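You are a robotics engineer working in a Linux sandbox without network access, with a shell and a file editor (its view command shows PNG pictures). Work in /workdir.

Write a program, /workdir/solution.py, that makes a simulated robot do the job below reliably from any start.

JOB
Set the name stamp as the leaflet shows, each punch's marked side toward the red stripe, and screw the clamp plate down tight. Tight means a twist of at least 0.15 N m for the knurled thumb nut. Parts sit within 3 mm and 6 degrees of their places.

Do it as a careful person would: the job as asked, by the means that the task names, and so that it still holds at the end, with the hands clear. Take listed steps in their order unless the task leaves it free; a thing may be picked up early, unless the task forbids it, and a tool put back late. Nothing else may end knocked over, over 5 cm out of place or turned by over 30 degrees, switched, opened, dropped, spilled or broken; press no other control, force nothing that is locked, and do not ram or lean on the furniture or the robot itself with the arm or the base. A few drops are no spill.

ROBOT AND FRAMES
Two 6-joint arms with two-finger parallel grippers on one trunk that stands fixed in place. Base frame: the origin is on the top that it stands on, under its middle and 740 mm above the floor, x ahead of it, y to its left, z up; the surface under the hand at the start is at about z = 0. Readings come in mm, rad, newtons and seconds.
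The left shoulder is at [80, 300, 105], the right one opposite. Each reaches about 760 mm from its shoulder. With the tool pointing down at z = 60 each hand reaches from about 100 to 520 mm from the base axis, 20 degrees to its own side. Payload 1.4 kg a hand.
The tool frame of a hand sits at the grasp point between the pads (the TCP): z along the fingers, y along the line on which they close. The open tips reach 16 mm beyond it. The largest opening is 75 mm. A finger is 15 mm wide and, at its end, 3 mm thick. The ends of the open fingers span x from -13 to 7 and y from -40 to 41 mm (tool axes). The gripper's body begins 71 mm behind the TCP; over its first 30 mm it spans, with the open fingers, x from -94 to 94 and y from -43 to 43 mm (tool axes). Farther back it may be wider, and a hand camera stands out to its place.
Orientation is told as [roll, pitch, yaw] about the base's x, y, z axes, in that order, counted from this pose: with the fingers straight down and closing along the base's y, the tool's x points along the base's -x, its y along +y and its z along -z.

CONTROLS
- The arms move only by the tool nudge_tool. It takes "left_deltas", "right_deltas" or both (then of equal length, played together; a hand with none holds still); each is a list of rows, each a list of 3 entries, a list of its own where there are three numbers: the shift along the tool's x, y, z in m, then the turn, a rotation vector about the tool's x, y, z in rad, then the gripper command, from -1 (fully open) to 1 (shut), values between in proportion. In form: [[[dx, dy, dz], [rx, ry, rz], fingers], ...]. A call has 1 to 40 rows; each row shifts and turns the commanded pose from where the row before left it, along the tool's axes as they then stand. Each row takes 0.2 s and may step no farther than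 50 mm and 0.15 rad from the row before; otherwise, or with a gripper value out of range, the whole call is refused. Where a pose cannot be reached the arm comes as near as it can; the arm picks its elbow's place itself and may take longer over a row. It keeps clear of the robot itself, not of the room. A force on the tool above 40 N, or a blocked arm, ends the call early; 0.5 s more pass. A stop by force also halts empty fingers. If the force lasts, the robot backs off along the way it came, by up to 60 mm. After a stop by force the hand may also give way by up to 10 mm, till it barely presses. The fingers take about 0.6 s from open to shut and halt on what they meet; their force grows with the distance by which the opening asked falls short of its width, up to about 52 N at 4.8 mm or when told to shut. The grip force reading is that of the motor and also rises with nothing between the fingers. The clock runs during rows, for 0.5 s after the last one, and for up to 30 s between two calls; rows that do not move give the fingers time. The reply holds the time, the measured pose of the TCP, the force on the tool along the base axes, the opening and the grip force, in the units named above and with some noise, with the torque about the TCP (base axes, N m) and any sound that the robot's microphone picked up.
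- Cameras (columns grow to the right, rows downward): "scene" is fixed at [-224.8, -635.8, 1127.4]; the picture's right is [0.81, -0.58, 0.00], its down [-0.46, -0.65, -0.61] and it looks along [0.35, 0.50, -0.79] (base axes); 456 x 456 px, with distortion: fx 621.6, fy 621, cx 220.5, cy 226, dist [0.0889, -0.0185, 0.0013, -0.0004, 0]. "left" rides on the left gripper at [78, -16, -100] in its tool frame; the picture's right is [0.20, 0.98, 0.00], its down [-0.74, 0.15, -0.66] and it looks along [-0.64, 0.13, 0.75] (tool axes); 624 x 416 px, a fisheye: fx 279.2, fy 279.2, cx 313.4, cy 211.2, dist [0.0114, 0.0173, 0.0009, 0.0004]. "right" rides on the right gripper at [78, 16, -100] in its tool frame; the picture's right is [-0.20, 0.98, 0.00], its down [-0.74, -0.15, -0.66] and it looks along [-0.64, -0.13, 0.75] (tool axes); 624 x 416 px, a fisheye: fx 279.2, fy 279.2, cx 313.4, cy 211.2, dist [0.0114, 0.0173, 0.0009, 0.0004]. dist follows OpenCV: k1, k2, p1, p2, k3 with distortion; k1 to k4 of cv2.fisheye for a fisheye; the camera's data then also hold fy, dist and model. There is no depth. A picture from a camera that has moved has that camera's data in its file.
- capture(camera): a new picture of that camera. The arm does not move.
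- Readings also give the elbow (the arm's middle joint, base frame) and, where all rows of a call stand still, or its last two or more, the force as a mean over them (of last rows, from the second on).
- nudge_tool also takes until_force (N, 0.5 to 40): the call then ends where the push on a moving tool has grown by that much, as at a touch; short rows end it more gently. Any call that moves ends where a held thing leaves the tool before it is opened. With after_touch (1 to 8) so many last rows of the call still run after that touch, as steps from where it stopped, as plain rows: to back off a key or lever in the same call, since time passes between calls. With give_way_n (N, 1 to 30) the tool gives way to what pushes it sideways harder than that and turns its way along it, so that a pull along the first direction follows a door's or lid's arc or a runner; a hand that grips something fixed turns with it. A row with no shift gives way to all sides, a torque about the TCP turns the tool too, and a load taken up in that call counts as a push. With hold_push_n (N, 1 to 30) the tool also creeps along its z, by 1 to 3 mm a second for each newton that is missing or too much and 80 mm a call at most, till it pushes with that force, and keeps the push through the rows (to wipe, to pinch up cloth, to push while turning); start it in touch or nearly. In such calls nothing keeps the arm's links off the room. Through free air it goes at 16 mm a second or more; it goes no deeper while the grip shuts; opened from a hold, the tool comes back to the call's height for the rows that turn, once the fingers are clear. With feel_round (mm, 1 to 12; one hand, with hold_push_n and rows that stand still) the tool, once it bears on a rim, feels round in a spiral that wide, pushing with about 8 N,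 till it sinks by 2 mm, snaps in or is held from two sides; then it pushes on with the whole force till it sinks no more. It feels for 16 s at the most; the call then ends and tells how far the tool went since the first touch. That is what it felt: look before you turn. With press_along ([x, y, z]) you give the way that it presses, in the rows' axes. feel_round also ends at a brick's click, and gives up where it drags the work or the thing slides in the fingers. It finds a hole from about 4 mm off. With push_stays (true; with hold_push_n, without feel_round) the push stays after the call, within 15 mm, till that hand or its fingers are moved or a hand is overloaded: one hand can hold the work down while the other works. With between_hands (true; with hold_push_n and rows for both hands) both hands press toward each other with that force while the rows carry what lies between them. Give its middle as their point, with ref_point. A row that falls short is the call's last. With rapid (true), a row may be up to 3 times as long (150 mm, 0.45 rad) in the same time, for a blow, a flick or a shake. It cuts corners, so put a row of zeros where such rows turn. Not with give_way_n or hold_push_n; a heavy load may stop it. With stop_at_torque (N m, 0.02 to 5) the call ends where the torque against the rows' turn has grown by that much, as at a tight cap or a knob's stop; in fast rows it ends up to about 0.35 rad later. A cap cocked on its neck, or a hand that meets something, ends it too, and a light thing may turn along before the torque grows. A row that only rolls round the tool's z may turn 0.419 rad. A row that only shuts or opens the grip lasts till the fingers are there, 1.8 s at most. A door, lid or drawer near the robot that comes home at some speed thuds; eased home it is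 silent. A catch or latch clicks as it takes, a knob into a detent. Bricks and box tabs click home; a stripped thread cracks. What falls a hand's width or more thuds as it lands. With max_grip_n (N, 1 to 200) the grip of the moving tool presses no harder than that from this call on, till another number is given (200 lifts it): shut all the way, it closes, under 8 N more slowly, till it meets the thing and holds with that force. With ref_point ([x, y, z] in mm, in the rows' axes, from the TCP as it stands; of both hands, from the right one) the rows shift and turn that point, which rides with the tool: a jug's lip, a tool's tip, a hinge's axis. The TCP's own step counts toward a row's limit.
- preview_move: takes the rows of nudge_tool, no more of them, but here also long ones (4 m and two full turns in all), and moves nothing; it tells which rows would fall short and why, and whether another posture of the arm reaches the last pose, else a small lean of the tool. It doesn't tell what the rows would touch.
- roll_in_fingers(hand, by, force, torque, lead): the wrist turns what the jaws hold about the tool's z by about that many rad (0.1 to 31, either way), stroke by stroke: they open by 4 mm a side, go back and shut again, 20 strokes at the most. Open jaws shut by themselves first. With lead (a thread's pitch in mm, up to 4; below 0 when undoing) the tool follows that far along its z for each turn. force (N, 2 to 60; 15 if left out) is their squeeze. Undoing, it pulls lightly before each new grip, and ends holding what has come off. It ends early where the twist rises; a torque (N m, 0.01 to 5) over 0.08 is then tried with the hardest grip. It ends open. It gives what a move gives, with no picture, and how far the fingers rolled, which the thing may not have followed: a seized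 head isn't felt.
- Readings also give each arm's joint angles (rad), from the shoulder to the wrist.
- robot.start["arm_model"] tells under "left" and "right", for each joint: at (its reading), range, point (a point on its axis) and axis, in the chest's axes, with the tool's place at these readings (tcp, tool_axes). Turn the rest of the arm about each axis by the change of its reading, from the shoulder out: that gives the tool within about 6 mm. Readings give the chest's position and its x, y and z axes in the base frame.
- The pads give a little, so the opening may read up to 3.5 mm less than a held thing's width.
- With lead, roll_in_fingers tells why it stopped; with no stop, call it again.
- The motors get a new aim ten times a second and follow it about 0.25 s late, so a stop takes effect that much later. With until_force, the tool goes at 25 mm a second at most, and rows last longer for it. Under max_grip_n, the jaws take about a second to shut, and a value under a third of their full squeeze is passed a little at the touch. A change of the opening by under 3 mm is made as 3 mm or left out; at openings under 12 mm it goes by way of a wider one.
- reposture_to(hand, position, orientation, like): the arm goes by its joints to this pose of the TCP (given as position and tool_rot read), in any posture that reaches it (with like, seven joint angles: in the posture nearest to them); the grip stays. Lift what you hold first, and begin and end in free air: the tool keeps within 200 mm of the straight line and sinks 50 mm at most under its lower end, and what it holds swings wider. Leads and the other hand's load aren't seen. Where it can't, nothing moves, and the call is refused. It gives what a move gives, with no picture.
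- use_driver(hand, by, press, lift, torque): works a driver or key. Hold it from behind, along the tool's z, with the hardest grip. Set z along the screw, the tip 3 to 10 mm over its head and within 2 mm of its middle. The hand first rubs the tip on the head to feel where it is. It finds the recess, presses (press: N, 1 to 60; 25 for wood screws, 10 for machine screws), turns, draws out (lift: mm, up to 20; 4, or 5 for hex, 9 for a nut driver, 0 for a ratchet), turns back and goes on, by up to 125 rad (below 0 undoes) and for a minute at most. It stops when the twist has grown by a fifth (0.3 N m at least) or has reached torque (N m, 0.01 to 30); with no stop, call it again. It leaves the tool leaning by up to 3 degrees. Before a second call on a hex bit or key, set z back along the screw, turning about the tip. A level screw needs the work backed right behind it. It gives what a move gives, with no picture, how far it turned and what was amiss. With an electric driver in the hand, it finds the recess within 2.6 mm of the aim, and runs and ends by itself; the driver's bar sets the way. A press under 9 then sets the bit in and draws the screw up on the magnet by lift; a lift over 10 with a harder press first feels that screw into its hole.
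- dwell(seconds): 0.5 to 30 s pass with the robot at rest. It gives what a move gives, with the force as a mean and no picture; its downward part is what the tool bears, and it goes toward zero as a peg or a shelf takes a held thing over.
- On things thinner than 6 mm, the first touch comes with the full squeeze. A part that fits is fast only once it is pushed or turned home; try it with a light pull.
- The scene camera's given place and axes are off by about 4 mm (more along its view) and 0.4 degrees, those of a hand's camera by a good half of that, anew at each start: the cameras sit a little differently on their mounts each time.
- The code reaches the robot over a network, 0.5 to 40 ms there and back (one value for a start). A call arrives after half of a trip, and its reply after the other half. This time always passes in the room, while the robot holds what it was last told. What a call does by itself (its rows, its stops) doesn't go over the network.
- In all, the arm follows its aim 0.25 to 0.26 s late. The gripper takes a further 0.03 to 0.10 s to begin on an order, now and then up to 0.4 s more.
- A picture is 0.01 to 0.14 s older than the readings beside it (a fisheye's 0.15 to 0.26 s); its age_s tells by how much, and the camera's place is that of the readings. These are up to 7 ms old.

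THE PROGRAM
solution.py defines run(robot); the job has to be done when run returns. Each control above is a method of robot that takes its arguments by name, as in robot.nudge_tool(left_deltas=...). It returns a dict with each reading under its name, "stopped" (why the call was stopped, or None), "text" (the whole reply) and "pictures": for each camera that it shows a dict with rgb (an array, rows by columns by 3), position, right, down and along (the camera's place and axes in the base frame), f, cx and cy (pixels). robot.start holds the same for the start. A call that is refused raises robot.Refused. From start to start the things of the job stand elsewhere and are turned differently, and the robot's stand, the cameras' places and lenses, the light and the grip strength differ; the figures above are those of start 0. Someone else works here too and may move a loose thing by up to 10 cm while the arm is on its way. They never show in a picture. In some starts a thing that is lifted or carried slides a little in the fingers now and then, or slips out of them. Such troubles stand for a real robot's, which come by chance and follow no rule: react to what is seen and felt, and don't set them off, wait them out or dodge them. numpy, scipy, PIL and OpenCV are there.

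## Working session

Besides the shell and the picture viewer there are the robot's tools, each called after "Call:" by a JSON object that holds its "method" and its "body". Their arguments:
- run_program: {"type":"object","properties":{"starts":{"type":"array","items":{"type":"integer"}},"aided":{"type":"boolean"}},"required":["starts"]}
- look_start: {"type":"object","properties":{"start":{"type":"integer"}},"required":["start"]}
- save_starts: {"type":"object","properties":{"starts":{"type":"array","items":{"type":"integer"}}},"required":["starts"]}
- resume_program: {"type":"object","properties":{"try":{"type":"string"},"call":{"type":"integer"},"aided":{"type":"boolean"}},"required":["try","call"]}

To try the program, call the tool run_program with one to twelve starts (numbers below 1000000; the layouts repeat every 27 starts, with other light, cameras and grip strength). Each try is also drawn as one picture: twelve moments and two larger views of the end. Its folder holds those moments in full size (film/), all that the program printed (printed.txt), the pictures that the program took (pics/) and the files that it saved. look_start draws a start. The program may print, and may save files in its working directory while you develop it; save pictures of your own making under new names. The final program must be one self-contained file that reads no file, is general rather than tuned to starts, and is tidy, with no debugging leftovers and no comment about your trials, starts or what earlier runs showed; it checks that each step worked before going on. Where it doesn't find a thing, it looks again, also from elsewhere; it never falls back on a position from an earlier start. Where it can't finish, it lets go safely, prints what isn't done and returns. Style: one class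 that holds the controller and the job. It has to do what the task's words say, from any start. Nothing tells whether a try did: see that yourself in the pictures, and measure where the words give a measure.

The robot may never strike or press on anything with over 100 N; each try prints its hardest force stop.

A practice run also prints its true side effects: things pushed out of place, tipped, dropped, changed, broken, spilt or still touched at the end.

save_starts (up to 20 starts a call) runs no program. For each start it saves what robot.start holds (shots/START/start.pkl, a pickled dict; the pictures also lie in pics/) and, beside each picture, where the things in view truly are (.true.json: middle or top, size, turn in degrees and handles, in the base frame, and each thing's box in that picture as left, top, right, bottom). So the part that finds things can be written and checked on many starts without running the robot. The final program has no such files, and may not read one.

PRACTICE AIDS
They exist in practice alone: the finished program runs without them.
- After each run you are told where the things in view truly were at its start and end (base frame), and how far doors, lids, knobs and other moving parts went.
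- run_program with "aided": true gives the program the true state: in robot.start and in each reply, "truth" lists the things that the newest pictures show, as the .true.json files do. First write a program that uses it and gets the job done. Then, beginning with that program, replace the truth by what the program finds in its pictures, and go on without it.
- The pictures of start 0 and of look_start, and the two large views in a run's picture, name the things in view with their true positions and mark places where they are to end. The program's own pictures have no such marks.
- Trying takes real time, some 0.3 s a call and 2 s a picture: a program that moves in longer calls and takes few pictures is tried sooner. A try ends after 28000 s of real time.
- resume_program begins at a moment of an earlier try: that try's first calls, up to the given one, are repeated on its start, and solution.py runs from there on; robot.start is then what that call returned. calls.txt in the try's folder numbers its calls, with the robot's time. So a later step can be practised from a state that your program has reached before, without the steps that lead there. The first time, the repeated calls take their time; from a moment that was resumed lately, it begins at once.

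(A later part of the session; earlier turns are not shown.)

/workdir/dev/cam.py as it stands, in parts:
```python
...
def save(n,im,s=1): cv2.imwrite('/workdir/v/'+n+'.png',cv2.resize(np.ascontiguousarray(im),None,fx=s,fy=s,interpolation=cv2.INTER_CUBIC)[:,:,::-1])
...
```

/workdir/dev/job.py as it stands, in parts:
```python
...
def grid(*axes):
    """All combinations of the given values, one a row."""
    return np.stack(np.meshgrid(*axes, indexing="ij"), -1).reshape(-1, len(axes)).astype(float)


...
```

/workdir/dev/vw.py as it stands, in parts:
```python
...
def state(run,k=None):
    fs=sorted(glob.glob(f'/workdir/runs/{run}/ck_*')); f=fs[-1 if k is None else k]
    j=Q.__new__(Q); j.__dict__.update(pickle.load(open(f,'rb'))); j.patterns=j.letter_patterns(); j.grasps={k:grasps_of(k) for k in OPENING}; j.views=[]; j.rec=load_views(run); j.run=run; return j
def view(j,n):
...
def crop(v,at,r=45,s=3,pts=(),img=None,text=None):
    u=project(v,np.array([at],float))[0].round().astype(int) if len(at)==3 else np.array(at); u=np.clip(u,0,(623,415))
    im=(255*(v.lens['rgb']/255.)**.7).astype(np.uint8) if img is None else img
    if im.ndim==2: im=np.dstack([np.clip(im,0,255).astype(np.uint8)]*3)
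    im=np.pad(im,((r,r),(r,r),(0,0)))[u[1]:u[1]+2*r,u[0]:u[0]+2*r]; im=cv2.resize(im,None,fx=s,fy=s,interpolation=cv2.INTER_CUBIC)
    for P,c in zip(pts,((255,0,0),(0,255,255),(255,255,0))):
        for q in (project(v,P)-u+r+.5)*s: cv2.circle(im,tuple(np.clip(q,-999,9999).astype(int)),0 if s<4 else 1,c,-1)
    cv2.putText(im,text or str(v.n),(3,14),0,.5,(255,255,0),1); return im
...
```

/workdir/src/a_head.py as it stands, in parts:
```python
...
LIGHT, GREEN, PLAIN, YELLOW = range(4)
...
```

```bash
cd /workdir && cat src/h_job.py dev/harness.py; cat dev/vw.py
```

```text
    # The job

    def survey(self):
        for arm in self.arms:
            self.park(arm)
        self.find_station()
        for arm in self.arms:
            self.calibrate(arm)
        self.look_over(np.zeros(2), 500)
        self.find_leaflet()
        self.note_strays(np.zeros(2), 500)

    def entry(self, seat, inset, height, tilt):
        """A punch over its pocket: its foot's leading corner lies so far inside the pocket's corner
        and so high over the rim, and the punch is tilted about that corner by a share of TILT."""
        shift = pose((*np.broadcast_to(inset, 2), HOLDER_TOP - POCKET_FLOOR + height))
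        return self.pocket(*seat) @ shift @ about(-np.r_[FOOT[:2], 0], pose(turn=tilt * TILT))

    def set_punch(self, seat):
        grasps, pocket, relief = self.grasps["punch"], self.pocket(*seat), self.relief()
        suited = (abs(grasps.poses[:, 1, 1]) > 0.9) & (abs(grasps.leans - 15) <= 15) & (grasps.drawbacks < 2)
        finish = np.full((2, len(suited)), np.inf)
        for costs, arm in zip(finish, self.arms):
            tools = np.array([pocket, self.entry(seat, 2.5, 2.5, 1)])[:, None] @ grasps.poses
            costs[suited] = self.effort(arm, tools[:, suited]).max(0) + grasps.drawbacks[suited]
            self.add_crowding(costs, relief, tools[0], self.outline(arm, 11))
        arm = self.fetch("punch", LINES[seat[0]][1][seat[1]], finish)
        punch = arm.held
        for _ in range(4):
            if not self.insert(arm, seat):
                continue
            goal, punch.seat = self.tool(arm), seat
            self.release(arm, pocket, 20)
            if self.sits(self.look(arm), punch):
                return
            punch.seat = None
            self.take(arm, punch, goal)
        raise RuntimeError("the punch does not go into its pocket")

    def insert(self, arm, seat):
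        """Dips one corner of the punch's foot into the pocket, slides it into the pocket's corner,
        rights the punch and lowers it. Tells whether it reached the floor."""
        punch = arm.held

        def at(inset, height, tilt):
            return self.entry(seat, inset, height, tilt) @ inv(punch.grasp)

        def state(tag):  # DBG
            now = inv(self.pocket(*seat)) @ self.tool(arm) @ punch.grasp  # DBG
            self.say("   " + tag, moved(now, [-np.r_[FOOT[:2], 0]])[0] + np.r_[FOOT[:2], -11], twist(now)[3:] * 57)  # DBG

        self.hover(arm, at((-1, 1), 2.5, 1))
        self.glide(arm, self.above(arm, at((-1, 1), 2.5, 1)), at(2.5, 2.5, 1))
        self.settle(arm, at(2.5, 2.5, 1), 0.8)
        state("over")  # DBG
        self.glide(arm, at(2.5, -2.5, 1), step=1.5, free=False)
        state("dipped")  # DBG
        self.glide(arm, at(0, -2.5, 1), step=1, free=False, push=(-1.2, 1.2, -0.7))
        state("cornered")  # DBG
        self.glide(arm, at(0, -2.5, 0), step=3, free=False, push=(-1.2, 1.2, -0.7))
        state("upright")  # DBG
        self.glide(arm, at(0, -14, 0), step=2, free=False)
        state("down")  # DBG
        return (self.tool(arm) @ punch.grasp)[2, 3] < POCKET_FLOOR + 1.5

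    def sits(self, view, punch):
        seen = self.measure(view, punch)
        return seen is not None and norm(twist(inv(punch.pose) @ seen) * (1, 1, 1, 0, 0, 15)) < 2.2

    def lay_plate(self):
        plate, goal = self.plate, self.holder @ pose(HOLDER_TOP * Z)
        tools = goal @ self.grasps["plate"].poses
        arm = self.fetch("plate", None, np.array([self.effort(arm, tools) for arm in self.arms]))

        def at(height, shift=(0, 0)):
            return pose((*shift, height)) @ goal @ inv(plate.grasp)

        def watch(view):
            place, match = self.fit_plate(view, plate.pose, (.5, 2, 2, .05, .005, .008))
            self.say("   plate in hand", twist(inv(plate.pose) @ place) * [1, 1, 1, 57, 57, 57], "%.2f" % match, "at", twist(inv(goal) @ place) * [1, 1, 1, 57, 57, 57])  # DBG
            if match < 0.6:
                raise RuntimeError("the plate has slid in the fingers")
            plate.pose, plate.grasp = place, inv(self.tool(arm)) @ place
            return moved(inv(goal) @ place, [-STUD_Y * Y, STUD_Y * Y])[:, 2].max()

        watch(self.look(arm))
        for _ in range(8):
            watch(self.hover(arm, at(0)))
            self.glide(arm, at(23))
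            self.settle(arm, at(23), 0.6, lever=STUD_Y)
            self.glide(arm, at(15), step=1.5, free=False)
            turns = np.linspace(0, 6 * np.pi, 30)
            self.drive(arm, self.links_for(arm, np.array([
                at(15 - turn / 3, 2 * np.array([np.cos(turn), np.sin(turn)])) for turn in turns]), 0), False)
            if watch(self.look(arm)) > 13:
                continue
            self.glide(arm, at(1), step=2, free=False)
            if watch(self.look(arm)) < 6:
                break
        else:
            raise RuntimeError("the plate does not go over the punches and studs")
        self.release(arm, goal, 75)
        plate.seat = "holder"
        self.measure(self.look(arm), plate)
        self.plate_is_landmark = True

    def stroke_of(self, arm, stud, grasp):
        """The stud's pose turned to where an arm's clockwise stroke begins, and the stroke's angle."""
        starts = stud @ turned(Z, -0.05 * np.arange(126))
        rolls = self.links_for(arm, starts @ grasp, margin=0.1)[:, 5]
        if np.isnan(rolls).all():
            return stud, 0.0
        first = np.nanargmin(rolls)
        return starts[first], 0.05 * (np.isnan(np.roll(rolls, -first)).argmax() - 1)

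    def screw_nut(self, side):
        stud, grasps = self.holder @ pose((0, side * STUD_Y, 0)), self.grasps["nut"]
        upright = (grasps.leans == 0) & (grasps.drawbacks == 0)
        spans = [self.stroke_of(arm, stud @ pose(STUD_TOP * Z), grasps.poses[upright][0])[1] for arm in self.arms]
        finish = np.array([np.where(upright & (span > 2), 20 - 5 * span, np.inf) for span in spans])
        arm = self.fetch("nut", None, finish)
        nut = arm.held
        self.start_nut(arm, stud)
        nut.seat, nut.pose, arm.held = side, stud @ pose((HOLDER_TOP + PLATE_THICK) * Z), None
        self.tighten(arm, stud)

    def twirl(self, arm, grasp, start, heights, angles, step, **options):
        """Turns the tool clockwise about a stud, between two heights of the nut and two angles."""
        way = np.linspace(*np.c_[heights, angles], int(abs(angles[1] - angles[0]) / step) + 2)[1:]
        tools = start @ pose(np.outer(way[:, 0], Z), np.outer(-way[:, 1], Z)) @ grasp
        self.drive(arm, self.links_for(arm, tools, margin=0), free=False, **options)

    def start_nut(self, arm, stud):
        """Sets the held nut on a stud and turns it till a light pull shows that the thread holds."""
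        nut = arm.held
        grasp = inv(nut.grasp)
        start, span = self.stroke_of(arm, stud @ pose(STUD_TOP * Z), grasp)
        for _ in range(4):
            self.hover(arm, start @ grasp)
            self.glide(arm, start @ pose(2.5 * Z) @ grasp)
            self.settle(arm, start @ pose(2.5 * Z) @ grasp, 0.6)
            self.say("   over stud", (inv(start) @ self.tool(arm) @ nut.grasp)[:3, 3])  # DBG
            self.glide(arm, start @ pose(-4 * Z) @ grasp, step=1.5, free=False)
            self.say("   on stud", (inv(start) @ self.tool(arm) @ nut.grasp)[:3, 3])  # DBG
            self.twirl(arm, grasp, start, (-4, -5), (0, span), 0.135)
            self.say("   turned", (inv(start) @ self.tool(arm) @ nut.grasp)[:3, 3])  # DBG
            self.glide(arm, start @ pose(5 * Z, -span * Z) @ grasp, step=2, free=False)
            self.say("   pulled", (inv(start) @ self.tool(arm) @ nut.grasp)[:3, 3], arm.gap)  # DBG
            if (self.tool(arm) @ nut.grasp)[2, 3] < STUD_TOP + 1:
                self.glide(arm, start @ pose(-3 * Z, -span * Z) @ grasp, step=3, free=False)
                return
        raise RuntimeError("the nut does not catch the thread")

    def tighten(self, arm, stud):
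        """Runs a nut down stroke by stroke, then makes sure of the twist that it bears."""
        grasp = hand_poses(9 * Z, 0, 0, 10)
        start, span = self.stroke_of(arm, stud @ pose(STUD_TOP * Z), grasp)
        start, angle, height, snug = start @ pose(-STUD_TOP * Z), span, THREAD_START, False
        for _ in range(30):
            height = max(height - angle * THREAD / (2 * np.pi), HOLDER_TOP + PLATE_THICK)
            self.grip(arm, OPENING["nut"])
            if arm.astray:
                self.resync(arm)
            now = -heading(inv(start) @ self.tool(arm) @ inv(grasp))
            first = 1.0 * snug
            self.twirl(arm, grasp, start, (height, height), ((now + 1) % (2 * np.pi) - 1, first), 0.4, rapid=True)
            self.settle(arm, start @ pose(height * Z, -first * Z) @ grasp, 1.2, lever=0)
            self.say("   regrip", "%.1f" % height, (inv(start) @ self.tool(arm) @ inv(grasp))[:3, 3])  # DBG
            self.grip(arm, 0)
            if not HOLD["nut"][0] < arm.gap < HOLD["nut"][1]:
                self.grip(arm, OPENING["nut"])
                raise RuntimeError("the nut is not on its stud")
            if snug:
                for angle in np.arange(0.1, 0.65, 0.1):
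                    self.twirl(arm, grasp, start, (height, height), (first + angle - 0.1, first + angle), 0.03)
                    self.say("   twist", "%.1f" % angle, arm.reply[arm.name + "_wrist_torque"])  # DBG
                    if arm.reply[arm.name + "_wrist_torque"][2] > TIGHT + 0.18:
                        self.grip(arm, 45)
                        self.rise(arm)
                        return
                snug = False
                continue
            try:
                self.twirl(arm, grasp, start, (height, height - span * THREAD / (2 * np.pi)), (0, span), 0.3,
                           rapid=True, stop_at_torque=0.25)
            except RuntimeError as trouble:
                self.say("   ", trouble)  # DBG
                snug = True
            angle = (1 - heading(inv(start) @ self.tool(arm) @ inv(grasp))) % (2 * np.pi) - 1
            self.say("   stroke", "%.2f" % angle, (inv(start) @ self.tool(arm) @ inv(grasp))[:3, 3], arm.reply[arm.name + "_wrist_torque"], arm.gap)  # DBG
        raise RuntimeError("the nut does not get tight")

    def persist(self, task, step, *arguments):
        """Does a step of the job, and begins it anew after each trouble."""
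        for _ in range(8):
            try:
                self.recover()
                step(*arguments)
                return True
            except (RuntimeError, self.robot.Refused) as trouble:
                print(f"Trouble with {task}: {trouble}.")
                self.say("TROUBLE", task, trouble)  # DBG
        return False

    def steps(self):
        steps = [("the survey of the table", self.survey)]
        steps += [(f"punch {index + 1} of line {row + 1}", self.set_punch, (row, index)) for row, index in SEATS]
        steps += [("the clamp plate", self.lay_plate)]
        steps += [(f"the {arm.name} nut", self.screw_nut, arm.side) for arm in self.arms]
        return steps

    def work(self):
        for arm in self.arms:
            self.mount_camera(arm)
        steps = self.steps()
        while steps and self.persist(*steps[0]):
            steps.pop(0)
        self.persist("clearing the hands", self.clear_hands)
        if steps:
            print("Not done: " + ", ".join(step[0] for step in steps) + ".")

    def clear_hands(self):
        for arm in sorted(self.arms, key=lambda arm: arm.parked):
            self.park(arm)


def run(robot):
    StampSetter(robot).work()


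# ---- development harness ----
import os, pickle, time, traceback, json
np.set_printoptions(precision=2, suppress=True, linewidth=250)


class Proxy:
    def __init__(s, robot, n=0):
        s.r, s.n, s.start, s.Refused, s.clock, s.truth = robot, n, robot.start, robot.Refused, 0, None

    def __getattr__(s, name):
        f = getattr(s.r, name)

        def call(**k):
            s.n += 1
            r = f(**k)
            s.clock = r.get("clock", s.clock)
            if r.get("truth"):
                s.truth = r["truth"]
            for line in r["text"].split("\n"):
                if "sound" in line or "heard" in line or "out of reach" in line or "stopped" in line:
                    print("%d %.0f   !! %s" % (s.n, s.clock, line[:200]), file=open("log.txt", "a"))
            return r
        return call


class Dev(StampSetter):
    skip, stop = 0, None

    def say(s, *a):
        print(getattr(s.robot, "n", 0), "%.0f" % getattr(s.robot, "clock", 0), *a, file=open("log.txt", "a"))

    def look(s, arm):
        v = super().look(arm)
        if not v.sure or norm(v.fit.six[:3]) > 5 or v.fit.share < .7:
            s.say("   view", arm.name, "sure" if v.sure else "UNSURE", "%.2f" % v.fit.share, v.fit.good.sum(), v.fit.six * [1, 1, 1, 57, 57, 57])
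        pickle.dump((s.robot.n, arm.name, v.pose, s.tool(arm), arm.gap, s.robot.truth, s.base, arm.held and arm.held.grasp), open("views.pkl", "ab"))
        return v

    def persist(s, task, step, *a):
        s.count = getattr(s, "count", -1) + 1
        if s.count < s.skip:
            return True
        if s.stop is not None and s.count >= s.stop:
            return True
        state = {k: v for k, v in s.__dict__.items() if k not in ("robot", "views", "patterns", "grasps", "skip", "stop")}
        pickle.dump(state, open("ck_%02d_%d.pkl" % (s.count, s.robot.n), "wb"))
        s.say("==", task, "real %.0f cpu %.0f" % (time.time() - T0, time.process_time()))
        if s.count == 1:
            s.say("base", s.base[:3, 3], *[(s.mounts(a, a.model)[0][:3, 3] - a.foot[:3, 3]) for a in s.arms])
        return super().persist(task, step, *a)


T0 = time.time()


def run(robot):
    try:
        if RESUME:
            s = Dev.__new__(Dev)
            s.__dict__.update(pickle.load(open(RESUME, "rb")))
            s.robot, s.views = Proxy(robot, int(RESUME[:-4].split("_")[-1])), []
            s.patterns, s.grasps = s.letter_patterns(), {kind: grasps_of(kind) for kind in OPENING}
            s.skip, s.count, s.mount_camera = s.count, -1, None
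            Dev.mount_camera = lambda s, arm: None
            del s.mount_camera
        else:
            s = Dev(Proxy(robot))
        s.stop = STOP
        s.work()
        s.say("END real %.0f cpu %.0f" % (time.time() - T0, time.process_time()))
    except Exception:
        print(traceback.format_exc(), file=open("log.txt", "a"))
        raise
import sys,pickle,glob,json,time; sys.path[:0]=['/workdir/dev','/workdir']
from job import *
import cam
from PIL import Image
np.set_printoptions(precision=2,suppress=True,linewidth=220)
class Q(StampSetter):
    def say(s,*a): print(*a)
def load_views(run):
    out={}; f=open(f'/workdir/runs/{run}/views.pkl','rb')
    while True:
        try: r=pickle.load(f); out[r[0]]=r
        except EOFError: return out
def picture(run,n,name):
    caps=[int(l.split()[0]) for l in open(f'/workdir/runs/{run}/calls.txt') if 'capture' in l]
    fs=sorted((f for f in glob.glob(f'/workdir/runs/{run}/pics/*.png') if not f.split('/')[-1].startswith('000')),key=lambda f:int(f.split('/')[-1].split('_')[0]))
    f=fs[caps.index(n)-len(caps)][:-4]; assert f.endswith(name),(f,len(fs),len(caps)); p=json.load(open(f+'.json')); p['rgb']=np.array(Image.open(f+'.png').convert('RGB')); return p
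def state(run,k=None):
    fs=sorted(glob.glob(f'/workdir/runs/{run}/ck_*')); f=fs[-1 if k is None else k]
    j=Q.__new__(Q); j.__dict__.update(pickle.load(open(f,'rb'))); j.patterns=j.letter_patterns(); j.grasps={k:grasps_of(k) for k in OPENING}; j.views=[]; j.rec=load_views(run); j.run=run; return j
def view(j,n):
    _,name,place,tool,gap,truth,base,*g=j.rec[n]; arm=j.arms[name=='right']; arm.gap=gap
    v=j.new_view(picture(j.run,n,name),place,arm); v.tool,v.truth,v.arm,v.n,v.grasp=tool,truth,arm,n,(g or [None])[0]; return v
def crop(v,at,r=45,s=3,pts=(),img=None,text=None):
    u=project(v,np.array([at],float))[0].round().astype(int) if len(at)==3 else np.array(at); u=np.clip(u,0,(623,415))
    im=(255*(v.lens['rgb']/255.)**.7).astype(np.uint8) if img is None else img
    if im.ndim==2: im=np.dstack([np.clip(im,0,255).astype(np.uint8)]*3)
    im=np.pad(im,((r,r),(r,r),(0,0)))[u[1]:u[1]+2*r,u[0]:u[0]+2*r]; im=cv2.resize(im,None,fx=s,fy=s,interpolation=cv2.INTER_CUBIC)
    for P,c in zip(pts,((255,0,0),(0,255,255),(255,255,0))):
        for q in (project(v,P)-u+r+.5)*s: cv2.circle(im,tuple(np.clip(q,-999,9999).astype(int)),0 if s<4 else 1,c,-1)
    cv2.putText(im,text or str(v.n),(3,14),0,.5,(255,255,0),1); return im
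def whole(v,pts=(),s=1):
    im=cv2.resize((255*(v.lens['rgb']/255.)**.7).astype(np.uint8),None,fx=s,fy=s,interpolation=cv2.INTER_AREA)
    for P,c in zip(pts,((255,0,0),(0,255,255),(255,255,0))):
        for q in project(v,P)*s: cv2.circle(im,tuple(np.clip(q,-999,9999).astype(int)),0,c,-1)
    cv2.putText(im,str(v.n),(3,14),0,.5,(255,255,0),1); return im
if __name__=='__main__':
    j=state(sys.argv[1]); ns=[n for n in j.rec if any((int(a.split('-')[0])<=n<=int(a.split('-')[-1])) for a in sys.argv[4:])]
    if sys.argv[2]=='tip': cam.save('a',cam.grid([crop(v,moved(v.tool,[10*Z])[0],70,2) for v in (view(j,n) for n in ns)],int(sys.argv[3])))
    else: cam.save('a',cam.grid([whole(view(j,n),s=float(sys.argv[2])) for n in ns],int(sys.argv[3])))
```

```bash
cd /workdir && cut -c1-220 runs/017_start1/log.txt
```

```text
0 0 == the survey of the table real 0 cpu 1
7 11    view left sure 0.84 516 [-22.5   -2.33  -5.31   0.29   0.01  -0.15]
9 17    view left sure 0.85 517 [ 5.39  8.23  1.87  1.4  -0.17 -0.97]
14 28    view right sure 0.92 598 [-10.04  -1.92  -0.04  -0.57   1.48  -2.44]
31 62    view left sure 0.99 495 [-4.83  3.07  2.5  -0.34 -0.33 -0.52]
54 108 leaflet [203.3 -22. ] -1.492256510455152
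54 108 strays punch [([-11.0, -69.0], 33)]
56 115   examine punch [-10.61 -68.85  16.2 ] 4 match 0.67 [ -2.4  -69.87   9.2 ] [0. 0. 1.] [0.02 0.02 0.02 0.02] [0.02 0.02 0.02 0.02]
58 120   examine punch [ -2.4  -69.87  22.2 ] 4 match 0.09 [  5.09 -91.86  19.62] [-0.13  0.98 -0.16] [0.   0.01 0.01 0.  ] [0.   0.   0.01 0.  ]
58 120 strays nut [([109.0, -37.0], 135), ([134.0, 173.0], 132)]
58 120   examine nut [108.53 -36.95  16.2 ] 4 match 0.78 [118.33 -39.    21.53] [-0.98  0.22  0.  ] [-0.11 -0.09 -0.08] [-0.11 -0.1  -0.08]
61 131   examine nut [113.11 -37.84  21.53] 4 match 0.79 [102.4  -35.6   21.53] [ 0.98 -0.17  0.  ] [-0.13 -0.16 -0.06] [-0.13 -0.17 -0.07]
63 133   examine nut [107.67 -36.53  21.53] 4 match 0.74 [102.54 -35.76  21.53] [ 1.   -0.08  0.  ] [-0.13 -0.17 -0.1 ] [-0.13 -0.17 -0.1 ]
65 138   examine nut [109.66 -38.32  10.47] 4 match 0.83 [107.95 -36.89   9.2 ] [0. 0. 1.] [-0.14 -0.2  -0.17] [-0.14 -0.21 -0.17]
67 140   examine nut [107.4  -37.37  11.04] 4 match 0.69 [107.84 -36.51   9.2 ] [0. 0. 1.] [-0.2  -0.28 -0.24] [-0.2  -0.29 -0.25]
67 140   examine nut [133.97 172.73  16.2 ] 4 match 0.69 [134.56 173.06   9.2 ] [0. 0. 1.] [-0.17 -0.24 -0.22] [-0.17 -0.25 -0.22]
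69 144   examine nut [134.56 173.06  14.55] 4 match 0.61 [133.49 173.34   9.2 ] [0. 0. 1.] [-0.3  -0.33 -0.32] [-0.3  -0.36 -0.35]
71 147   examine nut [133.49 173.34  14.55] 4 match 0.57 [126.93 174.87  21.53] [ 0.98 -0.22  0.  ] [-0.42 -0.41 -0.32] [-0.42 -0.43 -0.32]
73 151   examine nut [134.38 171.09  10.45] 4 match 0.74 [142.22 171.36  21.53] [-0.98  0.22  0.  ] [-0.23 -0.19 -0.16] [-0.23 -0.2  -0.16]
75 154   examine nut [139.23 169.13  11.55] 4 match 0.77 [142.34 171.4   21.53] [-0.97  0.23  0.  ] [-0.18 -0.16 -0.11] [-0.18 -0.18 -0.12]
75 154   mark S [-117.34 -178.76] 1 0.196
75 154   mark I [-28.08 -77.19] 1 0.669
75 154 things V(-177,95) A(-137,-84) D(-111,-334) K(-19,-276) L(-19,-228) S(-117,-179) H(52,-316) A(102,15) B(94,-151) R(95,123) E(-19,-180) I(-28,-77) S(103,-210) S(-29,23) R(-54,358) A(46,295) nut~(143,167)
75 154 == punch 1 of line 1 real 154 cpu 30
75 154 base [-302.07 -113.29    0.  ] [-298.71  -99.81   -2.46] [-289.66 -102.61   -3.98]
75 154   plan D [-111. -334.] 4.5 direct right 15.0 0.0
79 163    measure punch D [-0.8   0.41  0.    0.    0.    4.61] -0.25
79 163 TROUBLE punch 1 of line 1 the punch is no longer where it was seen
89 176 strays punch []
89 176 strays nut []
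89 176   mark H [  51.86 -315.72] -1 0.04
89 176 things V(-177,95) A(-137,-84) K(-19,-276) L(-19,-228) S(-116,-179) H(52,-316) A(102,15) B(94,-151) R(95,123) E(-19,-180) I(-28,-77) S(103,-210) S(-29,23) R(-54,358) A(46,295) nut~(143,167) D(-111,-331)
89 176   plan D [-111. -331.] 4.3 direct right 15.0 0.0
90 176    barred right hand would fall short: row 2, 3, 4, 5, 6, 7, 8, 9, 10, 11, 12, 13, 14 (row 2: the arm would meet the robot's body; short by 4.0 mm and 0.07 rad;
90 176   plan D [-111. -331.] 6.2 direct right 25.0 0.0
91 176    barred right hand would fall short: row 2, 3, 4, 5, 6, 7, 8, 9, 10, 11, 12, 13, 14 (row 2: the arm would meet the robot's body; short by 6.0 mm and 0.087 rad
91 176   plan D [-111. -331.] 8.4 direct right 30.0 1.5
92 176    barred right hand would fall short: row 2, 3, 4, 5, 6, 7, 8, 9, 10, 11, 12, 13, 14 (row 2: the arm would meet the robot's body; short by 7.0 mm and 0.105 rad
92 176   plan D [-111. -331.] 14.7 right 0.0 0.0 -> [ -84. -224.] [0. 0. 1.]
93 176    barred right hand would fall short: row 3, 4, 5, 6, 7, 8, 9, 10, 11, 12, 13, 14 (row 3: the arm would meet the robot's body; short by 6.0 mm and 0.105 rad; a
93 176   plan D [-111. -331.] 15.5 right -10.0 0.0 -> [ -76. -220.] [0. 0. 1.]
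97 184    measure punch D [-0.28 -0.62  0.    0.    0.   -0.32] 0.98
98 187    at grasp [ 0.2  -0.24  0.2   0.24  0.18  0.4 ]
99 188    holds 11.0 [ 0.17 -0.22  0.3   0.24  0.3   0.41]
105 202    put [ 0.94 -0.98  0.53]
107 206   plan D [ -75. -221.] 2.5 direct left 10.0 0.0
111 218    measure punch D [-0.45 -0.65  0.    0.    0.   -1.3 ] 0.98
117 226    at grasp [-2.48 -0.97 -0.76  0.31 -0.7  -0.09]
118 227    holds 11.0 [-2.07 -0.66 -0.73  0.12 -0.59 -0.21]
127 239    over [2.78 1.87 3.01] [ 7.77 -9.79 -0.2 ]
128 241    dipped [ 2.74  1.09 -2.06] [ 7.71 -9.86  0.07]
129 242    cornered [-0.34  0.25 -2.52] [  8.13 -10.13   0.01]
130 246    upright [-1.79 -0.67 -3.35] [0.09 0.61 0.23]
131 248    down [ -0.73   0.28 -12.11] [0.12 0.34 0.04]
134 250    measure punch D [-1.29 -0.21  0.    0.    0.    4.74] 0.59
137 255    at grasp [-0.75  0.19  0.56 -0.09 -0.06 -0.03]
138 256    holds 11.0 [-0.84  0.19  0.59  0.05 -0.17  0.09]
143 262    over [3.03 2.88 2.56] [  8.05 -10.16   0.21]
144 264    dipped [ 2.91  3.08 -0.99] [ 7.94 -9.82  0.17]
145 266    cornered [-0.76 -0.02 -3.1 ] [ 7.87 -9.66  0.01]
146 269    upright [-1.57 -0.75 -4.75] [-0.41  0.27 -0.01]
147 270    down [ -0.12  -0.01 -11.1 ] [-0.23  0.13  0.21]
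150 274    measure punch D [-1.53 -0.34  0.    0.    0.    1.89] 0.87
150 274 == punch 2 of line 1 real 294 cpu 40
150 274   plan I [-28. -77.] 5.5 direct right 20.0 0.0
154 286    measure punch I [-0.18  0.06  0.    0.    0.   -0.06] 0.98
160 294    at grasp [-0.83  0.33  0.54 -0.29 -0.04  0.08]
161 295    holds 11.0 [-0.17  1.13  0.26 -0.4   0.19 -0.09]
166 302    over [2.35 2.02 1.73] [  7.8  -10.01   0.2 ]
167 303    dipped [ 2.81  2.82 -2.07] [  7.98 -10.08   0.2 ]
168 305    cornered [-1.26 -2.02 -2.91] [ 7.78 -9.77  0.12]
169 308    upright [-6.51 -7.81 -0.94] [-1.17  1.07  0.62]
170 310    down [-6.49 -7.78 -1.79] [-0.97  1.45  0.7 ]
174 316    over [2.27 1.79 1.88] [ 7.85 -9.93 -0.09]
175 318    dipped [ 2.8   2.34 -2.29] [ 7.98 -9.91 -0.02]
176 319    cornered [-1.42 -1.3  -2.79] [ 7.69 -9.83  0.01]
177 322    upright [-0.89 -1.57 -3.29] [-0.28  0.19  0.18]
178 324    down [ -0.34  -1.26 -12.89] [-0.53  0.04  0.2 ]
181 328    measure punch I [1.6  0.1  0.   0.   0.   0.77] 0.86
181 328 == punch 3 of line 1 real 354 cpu 42
181 328   plan V [-177.   95.] 21.6 left -20.0 0.0 -> [ -84. -224.] [0. 0. 1.]
186 338    measure punch V [-0.22 -1.47  0.    0.    0.   -0.3 ] 0.96
187 341    at grasp [-0.03 -0.39 -1.27 -0.02  0.05 -0.01]
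188 343    holds 14.0 [ 0.23 -0.53 -1.16 -0.02  0.17 -0.01]
194 354    put [-0.56  0.08 -1.8 ]
196 357   plan V [ -85. -224.] 5.2 direct right 20.0 0.0
200 368    measure punch V [ 0.96 -0.55  0.    0.    0.    0.44] 0.97
201 371    at grasp [-0.56 -0.55  0.64  0.07  0.07 -0.09]
202 373    holds 11.0 [-0.42 -0.46  0.56 -0.06  0.07  0.02]
212 385    over [2.85 2.84 1.3 ] [ 7.92 -9.92  0.02]
213 386    dipped [ 1.15  2.27 -0.81] [ 8.06 -9.79  0.16]
214 388    cornered [-0.24 -1.22 -5.49] [  7.82 -10.12   0.09]
215 391    upright [-0.96 -1.63 -4.82] [-0.24 -0.26 -0.12]
216 392    down [  0.14  -0.26 -12.11] [-0.16  0.15  0.12]
219 395    measure punch V [ 1.49 -0.3   0.    0.    0.    3.11] 0.89
219 395 END real 420 cpu 46
```

```bash
cd /workdir && cut -c1-220 runs/017_start14/log.txt | head -120
```

```text
0 0 == the survey of the table real 0 cpu 1
7 10    view left sure 0.95 611 [-10.28   5.33  15.62   1.09  -1.17  -0.03]
9 14    view left sure 0.96 432 [ 3.2  -0.41 -7.28 -0.5   0.13 -0.55]
11 17    view left sure 0.97 566 [-4.17  1.62  3.43 -0.22  0.85  0.27]
14 25    view right sure 0.96 607 [-13.99   0.11  10.    -1.57   1.26  -0.49]
16 28    view right sure 0.96 517 [-3.89 -1.21 -3.15  1.38 -0.47  1.29]
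55 112 leaflet [199.3 -26. ] 1.492256510455152
55 112 strays punch [([-203.0, 129.0], 102), ([-197.0, -104.0], 99), ([-194.0, -178.0], 92), ([-53.0, -74.0], 20), ([-33.0, 34.0], 34)]
57 120   examine punch [-203.16  128.88    7.  ] 4 match 0.76 [-205.2   123.89    7.5 ] [0.35 0.94 0.  ] [-0.04 -0.03 -0.04 -0.12] [-0.04 -0.05 -0.04 -0.13]
59 123   examine punch [-200.6   136.05    7.5 ] 4 match 0.82 [-201.35  129.03   -0.  ] [0. 0. 1.] [ 0.03 -0.01  0.   -0.03] [ 0.03 -0.01 -0.01 -0.04]
61 126   examine punch [-201.35  129.03   13.  ] 4 match 0.83 [-201.08  129.13    0.  ] [0. 0. 1.] [0.04 0.   0.01 0.01] [ 0.04 -0.01 -0.02  0.  ]
64 138   examine punch [-196.55 -104.34    7.  ] 4 match 0.91 [-181.28 -105.31   10.42] [-0.99  0.03 -0.16] [ 0.02  0.    0.03 -0.02] [ 0.02  0.    0.   -0.03]
66 140   examine punch [-194.12 -104.93    8.39] 4 match 0.89 [-181.79 -105.16   10.42] [-0.99  0.01 -0.16] [ 0.03  0.01  0.05 -0.03] [ 0.03  0.01  0.04 -0.03]
68 144   examine punch [-194.62 -105.      8.39] 4 match 0.84 [-181.49 -104.96   10.42] [-0.99  0.   -0.16] [-0.03 -0.02  0.   -0.1 ] [-0.03 -0.04 -0.03 -0.1 ]
70 148   examine punch [-193.73 -105.09    7.05] 4 match 0.82 [-180.89 -105.09   10.42] [-0.99  0.   -0.16] [-0.03 -0.02  0.01 -0.1 ] [-0.04 -0.04  0.01 -0.12]
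72 153   examine punch [-193.89 -105.06    7.04] 4 match 0.83 [-180.98 -105.     10.42] [-0.99  0.   -0.16] [-0.03 -0.02  0.01 -0.1 ] [-0.04 -0.07 -0.04 -0.11]
74 156   examine punch [-193.61 -177.52    7.  ] 4 match 0.69 [-187.95 -173.58    7.5 ] [-0.2  -0.98  0.  ] [-0.04  0.   -0.01 -0.05] [-0.04  0.   -0.01 -0.06]
76 159   examine punch [-190.52 -186.32    7.5 ] 4 match 0.00 [-208.04 -216.08   30.  ] [ 0.  0. -1.] [-0.16 -0.09 -0.08  0.  ] [-0.17 -0.1  -0.13 -0.19]
76 159 strays nut [([135.0, -200.0], 133), ([148.0, 140.0], 146)]
76 159   examine nut [ 134.81 -200.05   16.2 ] 4 match 0.85 [ 130.22 -193.08   21.53] [ 0.45 -0.89  0.  ] [-0.    0.03  0.04] [-0.   -0.    0.04]
78 166   examine nut [ 132.65 -197.84   21.53] 4 match 0.92 [ 136.08 -206.49   21.53] [-0.33  0.94  0.  ] [0.02 0.01 0.1 ] [ 0.02 -0.    0.09]
78 166   examine nut [147.74 139.6   16.2 ] 4 match 1.00 [147.25 139.87   9.2 ] [0. 0. 1.] [ 0.06 -0.03 -0.11] [ 0.06 -0.04 -0.12]
78 166   mark I [ 80.14 191.1 ] -1 0.036
78 166   mark H [  65.56 -342.66] -1 0.296
78 166 things A(-26,315) R(81,233) A(123,209) I(80,191) K(-19,-276) B(-30,30) E(-19,-180) A(-128,-241) S(96,74) H(66,-343) L(-20,-227) S(132,-126) punch~(-201,135) punch~(-181,-106) nut~(136,-206) nut(147,140)
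78 166 == punch 1 of line 1 real 170 cpu 35
78 166 base [-288.  -12.    0.] [-299.49    1.16   -4.27] [-294.04    1.35   -1.32]
78 166   plan punch [-201.  135.] 14.1 right -15.0 0.0 -> [  32. -204.] [0. 0. 1.]
78 166   plan punch [-181. -106.] 41.7 right -97.5 3.0 -> [  36. -183.] [ 0.   -0.99 -0.16]
82 181    measure punch None [ 0.96  3.04  0.99  2.64  1.14 -6.06] 1.0
88 190    at grasp [ 0.09  0.03 -1.47  0.04 -0.13  0.14]
90 193 TROUBLE punch 1 of line 1 the punch was missed by the fingers
99 206 strays punch [([-210.0, 145.0], 116), ([-197.0, -182.0], 93), ([-179.0, 195.0], 24)]
101 208   examine punch [-209.6   145.38    7.  ] 3 match 0.72 [-197.83  138.28   10.42] [-0.91  0.38 -0.16] [-0.13 -0.12 -0.12 -0.17] [-0.13 -0.2  -0.14 -0.18]
106 220   examine punch [-209.7   143.17    8.39] 4 match 0.82 [-197.93  137.95    7.5 ] [-0.88  0.48  0.  ] [-0.12 -0.07 -0.07 -0.19] [-0.13 -0.14 -0.16 -0.2 ]
108 225   examine punch [-209.37  144.14    7.5 ] 4 match 0.81 [-197.72  137.67    7.5 ] [-0.88  0.48  0.  ] [-0.06 -0.03 -0.03 -0.08] [-0.07 -0.04 -0.04 -0.09]
110 228   examine punch [-209.32  144.      8.02] 4 match 0.83 [-198.14  137.99   10.42] [-0.85  0.5  -0.16] [ 0.01  0.05  0.06 -0.06] [ 0.01  0.03  0.04 -0.07]
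112 233   examine punch [-208.76  144.24    5.27] 4 match 0.78 [-198.51  137.23   10.42] [-0.84  0.52 -0.16] [ 0.01 -0.    0.01 -0.05] [ 0.01 -0.06 -0.06 -0.05]
112 233 strays nut []
112 233 things A(-26,315) R(81,233) A(123,209) I(80,191) K(-19,-276) B(-30,30) E(-19,-180) A(-128,-241) S(96,74) H(66,-343) L(-20,-227) S(132,-126) punch~(-181,-106) nut~(136,-206) nut(147,140)
112 233   plan punch [-181. -106.] 41.7 right -97.5 3.0 -> [  36. -183.] [ 0.   -0.99 -0.16]
117 248    measure punch None [ 0.52 -0.5  -5.7   0.03  0.42 -0.03] 0.95
120 255    at grasp [ 0.28 -0.05  0.4  -0.03 -0.06  0.1 ]
121 256    holds 14.4 [-0.54  1.08  0.06 -0.15 -0.28  0.12]
127 267    put [-0.73  0.52  0.1 ]
131 272 strays punch [([-195.0, -177.0], 150), ([36.0, -198.0], 131)]
133 275   examine punch [  36.43 -198.41   16.2 ] 2 match 0.85 [  31.92 -216.1    16.7 ] [0.15 0.99 0.  ] [0.05 0.08 0.08 0.01] [0.05 0.05 0.05 0.01]
135 277   examine punch [  33.81 -203.24   16.7 ] 3 match 0.79 [  31.53 -216.15   16.7 ] [0.16 0.99 0.  ] [ 0.05  0.05  0.04 -0.  ] [ 0.04  0.05  0.04 -0.  ]
137 281   examine punch [  33.59 -203.32   16.7 ] 4 match 0.79 [  33.95 -205.94    9.2 ] [0. 0. 1.] [ 0.04  0.    0.02 -0.03] [ 0.03 -0.01 -0.01 -0.03]
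139 284   examine punch [  34.46 -206.13   18.34] 4 match 0.85 [  34.67 -205.54    9.2 ] [0. 0. 1.] [ 0.01 -0.03 -0.02 -0.06] [ 0.   -0.03 -0.04 -0.07]
141 288   examine punch [  35.17 -205.1    16.88] 4 match 0.81 [  34.93 -206.42    9.2 ] [0. 0. 1.] [-0.04 -0.05 -0.05 -0.1 ] [-0.04 -0.05 -0.07 -0.1 ]
141 288 strays nut []
141 288   mark S [ 131.91 -125.91] 1 0.033
141 288 things A(-26,315) R(81,233) A(123,209) I(80,191) K(-19,-276) B(-30,30) E(-19,-180) A(-128,-241) S(96,74) H(66,-343) L(-20,-227) S(132,-126) nut~(136,-206) nut(147,140)
176 367 strays punch [([-207.0, 437.0], 986), ([-211.0, 143.0], 58), ([-194.0, -179.0], 114)]
178 371   examine punch [-210.59  143.21    7.  ] 4 match 0.70 [-196.75  138.62   10.42] [-0.85  0.51 -0.16] [-0.22 -0.18 -0.15 -0.25] [-0.22 -0.2  -0.23 -0.26]
180 373   examine punch [-207.75  145.24    8.39] 4 match 0.76 [-196.9   138.29   10.42] [-0.85  0.51 -0.16] [-0.16 -0.13 -0.11 -0.19] [-0.17 -0.13 -0.16 -0.19]
182 378   examine punch [-207.92  144.88    8.39] 4 match 0.77 [-196.81  138.4    10.42] [-0.86  0.49 -0.16] [-0.11 -0.08 -0.07 -0.14] [-0.11 -0.18 -0.12 -0.14]
184 381   examine punch [-207.81  144.43    6.53] 4 match 0.82 [-196.99  138.54   10.42] [-0.85  0.51 -0.16] [-0.07 -0.02 -0.01 -0.12] [-0.07 -0.1  -0.03 -0.12]
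186 385   examine punch [-207.84  144.98    6.23] 4 match 0.82 [-196.78  138.62   10.42] [-0.9   0.41 -0.16] [-0.07 -0.04 -0.03 -0.13] [-0.07 -0.04 -0.1  -0.13]
189 396   examine punch [-193.61 -178.82    7.  ] 4 match 0.80 [-189.7 -173.2    7.5] [-0.14 -0.99  0.  ] [0.06 0.08 0.06 0.01] [0.06 0.05 0.03 0.01]
191 400   examine punch [-191.58 -186.07    7.5 ] 4 match 0.78 [-188.1  -173.72    7.5 ] [-0.19 -0.98  0.  ] [-0.01  0.04  0.01 -0.06] [-0.01  0.03 -0.04 -0.06]
193 405   examine punch [-190.59 -186.48    7.5 ] 4 match 0.81 [-187.57 -173.58    7.5 ] [-0.2  -0.98  0.  ] [ 0.03  0.08  0.04 -0.01] [ 0.03  0.07  0.04 -0.01]
195 410   examine punch [-190.97 -186.66    9.77] 4 match 0.83 [-179.04 -183.01    7.5 ] [-0.95  0.32  0.  ] [-0.1  -0.04 -0.07 -0.13] [-0.1  -0.05 -0.08 -0.13]
197 416   examine punch [-191.1  -178.76    7.27] 4 match 0.81 [-178.92 -183.24    7.5 ] [-0.95  0.33  0.  ] [-0.1  -0.04 -0.07 -0.13] [-0.1  -0.05 -0.08 -0.13]
197 416 strays nut []
197 416 things A(-26,315) R(81,233) A(123,209) I(80,191) K(-19,-276) B(-30,30) E(-19,-180) A(-128,-241) S(96,74) H(66,-343) L(-19,-228) S(132,-126) nut~(136,-206) nut(147,140) punch~(-179,-183)
197 416   plan punch [-179. -183.] 42.4 left -67.5 3.0 -> [ 22. 187.] [0.17 0.98 0.  ]
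198 416    barred left hand would fall short: row 13, 14 (row 13: the arm would meet the robot's body; short by 6.0 mm and 0.017 rad; no clear posture reaches the last 
198 416   plan punch [-179. -183.] 45.3 right 97.5 3.0 -> [-102. -185.] [-0.17  0.98  0.  ]
200 433    barred right hand would fall short: row 13, 14 (row 13: the arm would meet the robot's body; short by 14.0 mm and 0.122 rad; no clear posture reaches the las
200 433   plan punch [-179. -183.] 46.9 right -90.0 3.0 -> [  38. -205.] [-0.17  0.98  0.  ]
201 433    barred right hand would fall short: row 13, 14 (row 13: the arm would meet the robot's body; short by 13.0 mm and 0.035 rad; no clear posture reaches the las
201 433   plan punch [-179. -183.] 46.9 right -82.5 3.0 -> [  86. -180.] [-0.77  0.64  0.  ]
202 433    barred right hand would fall short: row 13, 14 (row 13: the arm would meet the robot's body; short by 13.0 mm and 0.035 rad; no clear posture reaches the las
202 433   plan punch [-179. -183.] 46.9 right 105.0 3.0 -> [  90. -177.] [-0.17  0.98  0.  ]
203 433    barred right hand would fall short: row 13, 14 (row 13: the arm would meet the robot's body; short by 14.0 mm and 0.122 rad; no clear posture reaches the las
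203 433   plan punch [-179. -183.] 46.9 right -97.5 3.0 -> [  90. -177.] [-0.17  0.98  0.  ]
204 433    barred right hand would fall short: row 13, 14 (row 13: the arm would meet the robot's body; short by 16.0 mm and 0.052 rad; no clear posture reaches the las
204 433   plan punch [-179. -183.] 47.0 right 97.5 7.0 -> [-102. -183.] [-0.5   0.87  0.  ]
205 433    barred right hand would fall short: row 13, 14 (row 13: the arm would meet the robot's body; short by 11.0 mm and 0.087 rad; no clear posture reaches the las
205 433   plan punch [-179. -183.] 47.4 right -105.0 3.0 -> [  90. -177.] [-0.17  0.98  0.  ]
206 433    barred right hand would fall short: row 13, 14 (row 13: the arm would meet the robot's body; short by 17.0 mm and 0.07 rad; no clear posture reaches the last
206 433   plan punch [-179. -183.] 47.1 right -75.0 3.0 -> [ -63. -172.] [-1.  0.  0.]
207 433    barred right hand would fall short: row 13, 14 (row 13: the arm would meet the robot's body; short by 14.0 mm and 0.035 rad; no clear posture reaches the las
207 433   plan punch [-179. -183.] 47.2 left -67.5 7.0 -> [ 22. 187.] [0.17 0.98 0.  ]
208 433    barred left hand would fall short: row 13, 14 (row 13: the arm would meet the robot's body; short by 4.0 mm and 0.0 rad; no clear posture reaches the last po
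208 433   plan punch [-179. -183.] 48.1 right -90.0 7.0 -> [  38. -221.] [-0.17  0.98  0.  ]
209 433    barred right hand would fall short: row 13, 14 (row 13: the arm would meet the robot's body; short by 14.0 mm and 0.052 rad; no clear posture reaches the las
209 433   plan punch [-179. -183.] 47.8 right -82.5 7.0 -> [ -63. -172.] [-1.  0.  0.]
210 433    barred right hand would fall short: row 13, 14 (row 13: the arm would meet the robot's body; short by 12.0 mm and 0.035 rad; no clear posture reaches the las
210 433   plan punch [-179. -183.] 48.2 right 90.0 6.0 -> [ -94. -185.] [0.17 0.98 0.  ]
211 433    barred right hand would fall short: row 13, 14 (row 13: the arm would meet the robot's body; short by 14.0 mm and 0.122 rad; no clear posture reaches the las
211 433   plan punch [-179. -183.] 48.3 right -97.5 7.0 -> [ -90. -185.] [-0.17  0.98  0.  ]
212 433    barred right hand would fall short: row 13, 14 (row 13: the arm would meet the robot's body; short by 16.0 mm and 0.052 rad; no clear posture reaches the las
212 433   plan punch [-179. -183.] 48.8 right 105.0 7.0 -> [-102. -183.] [-0.5   0.87  0.  ]
213 433    barred right hand would fall short: row 13, 14 (row 13: the arm would meet the robot's body; short by 9.0 mm and 0.07 rad; no clear posture reaches the last 
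213 433   plan punch [-179. -183.] 49.1 right -75.0 7.0 -> [120.   4.] [-0.94 -0.34  0.  ]
214 433    barred right hand would fall short: row 13, 14 (row 13: the arm would meet the robot's body; short by 12.0 mm and 0.035 rad; no clear posture reaches the las
214 433   plan punch [-179. -183.] 49.6 right 97.5 6.0 -> [ -90. -185.] [-0.17  0.98  0.  ]
215 433    barred right hand would fall short: row 13, 14 (row 13: the arm would meet the robot's body; short by 13.0 mm and 0.105 rad; no clear posture reaches the las
215 433   plan punch [-179. -183.] 49.6 right -82.5 6.0 -> [  78. -180.] [-0.77  0.64  0.  ]
216 433    barred right hand would fall short: row 13, 14 (row 13: the arm would meet the robot's body; short by 14.0 mm and 0.035 rad; no clear posture reaches the las
216 433   plan punch [-179. -183.] 49.4 right -67.5 3.0 -> [ -67. -172.] [-1.  0.  0.]
217 433    barred right hand would fall short: row 13, 14 (row 13: the arm would meet the robot's body; short by 15.0 mm and 0.035 rad; no clear posture reaches the las
217 433   plan punch [-179. -183.] 49.3 right 112.5 3.0 -> [-98. 161.] [0.5  0.87 0.  ]
218 433    barred right hand would fall short: row 13, 14 (row 13: the arm would meet the robot's body; short by 16.0 mm and 0.122 rad; no clear posture reaches the las
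218 433   plan punch [-179. -183.] 49.8 right -105.0 7.0 -> [114. -77.] [-0.17  0.98  0.  ]
219 433    barred right hand would fall short: row 13, 14 (row 13: the arm would meet the robot's body; short by 18.0 mm and 0.07 rad; no clear posture reaches the last
219 433   plan punch [-179. -183.] 49.9 right 90.0 10.0 -> [  42. -211.] [-0.5   0.87  0.  ]
220 433    barred right hand would fall short: row 13, 14 (row 13: the arm would meet the robot's body; short by 13.0 mm and 0.105 rad; no clear posture reaches the las
220 433   plan punch [-179. -183.] 50.6 right -75.0 6.0 -> [125. -72.] [-1.  0.  0.]
221 433    barred right hand would fall short: row 13, 14 (row 13: the arm would meet the robot's body; short by 15.0 mm and 0.035 rad; no clear posture reaches the las
221 433 TROUBLE punch 1 of line 1 the punch could not be brought into a good grasp
221 433   plan punch [-179. -183.] 50.9 right -82.5 10.0 -> [ -86. -180.] [-0.77  0.64  0.  ]
222 433    barred right hand would fall short: row 13, 14 (row 13: the arm would meet the robot's body; short by 8.0 mm and 0.017 rad; no clear posture reaches the last
222 433   plan punch [-179. -183.] 50.6 right 105.0 6.0 -> [-98. 161.] [0.5  0.87 0.  ]
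223 433    barred right hand would fall short: row 13, 14 (row 13: the arm would meet the robot's body; short by 12.0 mm and 0.105 rad; no clear posture reaches the las
223 433   plan punch [-179. -183.] 51.0 right 97.5 10.0 -> [  34. -217.] [0.17 0.98 0.  ]
224 433    barred right hand would fall short: row 13, 14 (row 13: the arm would meet the robot's body; short by 12.0 mm and 0.087 rad; no clear posture reaches the las
```

```bash
cd /workdir && cat > dev/t20.py <<'E'
import sys; sys.path[:0]=['/workdir/dev']
from vw import *
j=state('017_start1',1); j.things=[t for t in j.things if t.kind=='punch']
ims=[]
for n,p in ((61,(108,-37,15)),(63,(108,-37,15)),(65,(108,-37,15)),(69,(134,173,15)),(71,(134,173,15)),(73,(134,173,15))):
    v=view(j,n); ims.append(crop(v,p,35,3)); 
    ims.append(crop(v,p,35,3,img=v.channels[YELLOW]*5+50))
j=state('017_start14',1); j.things=[t for t in j.things if t.letter]
for n,p in ((57,(-203,129,7)),(59,(-203,129,7)),(61,(-203,129,7)),(64,(-194,-105,7)),(68,(-194,-105,7)),(74,(-194,-180,7))):
    v=view(j,n); ims.append(crop(v,p,35,3)); 
    ims.append(crop(v,p,35,3,img=v.channels[PLAIN]*3))
cam.save('a',cam.grid(ims,6))
E
python3 dev/t20.py
```

```text
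(no output)
```

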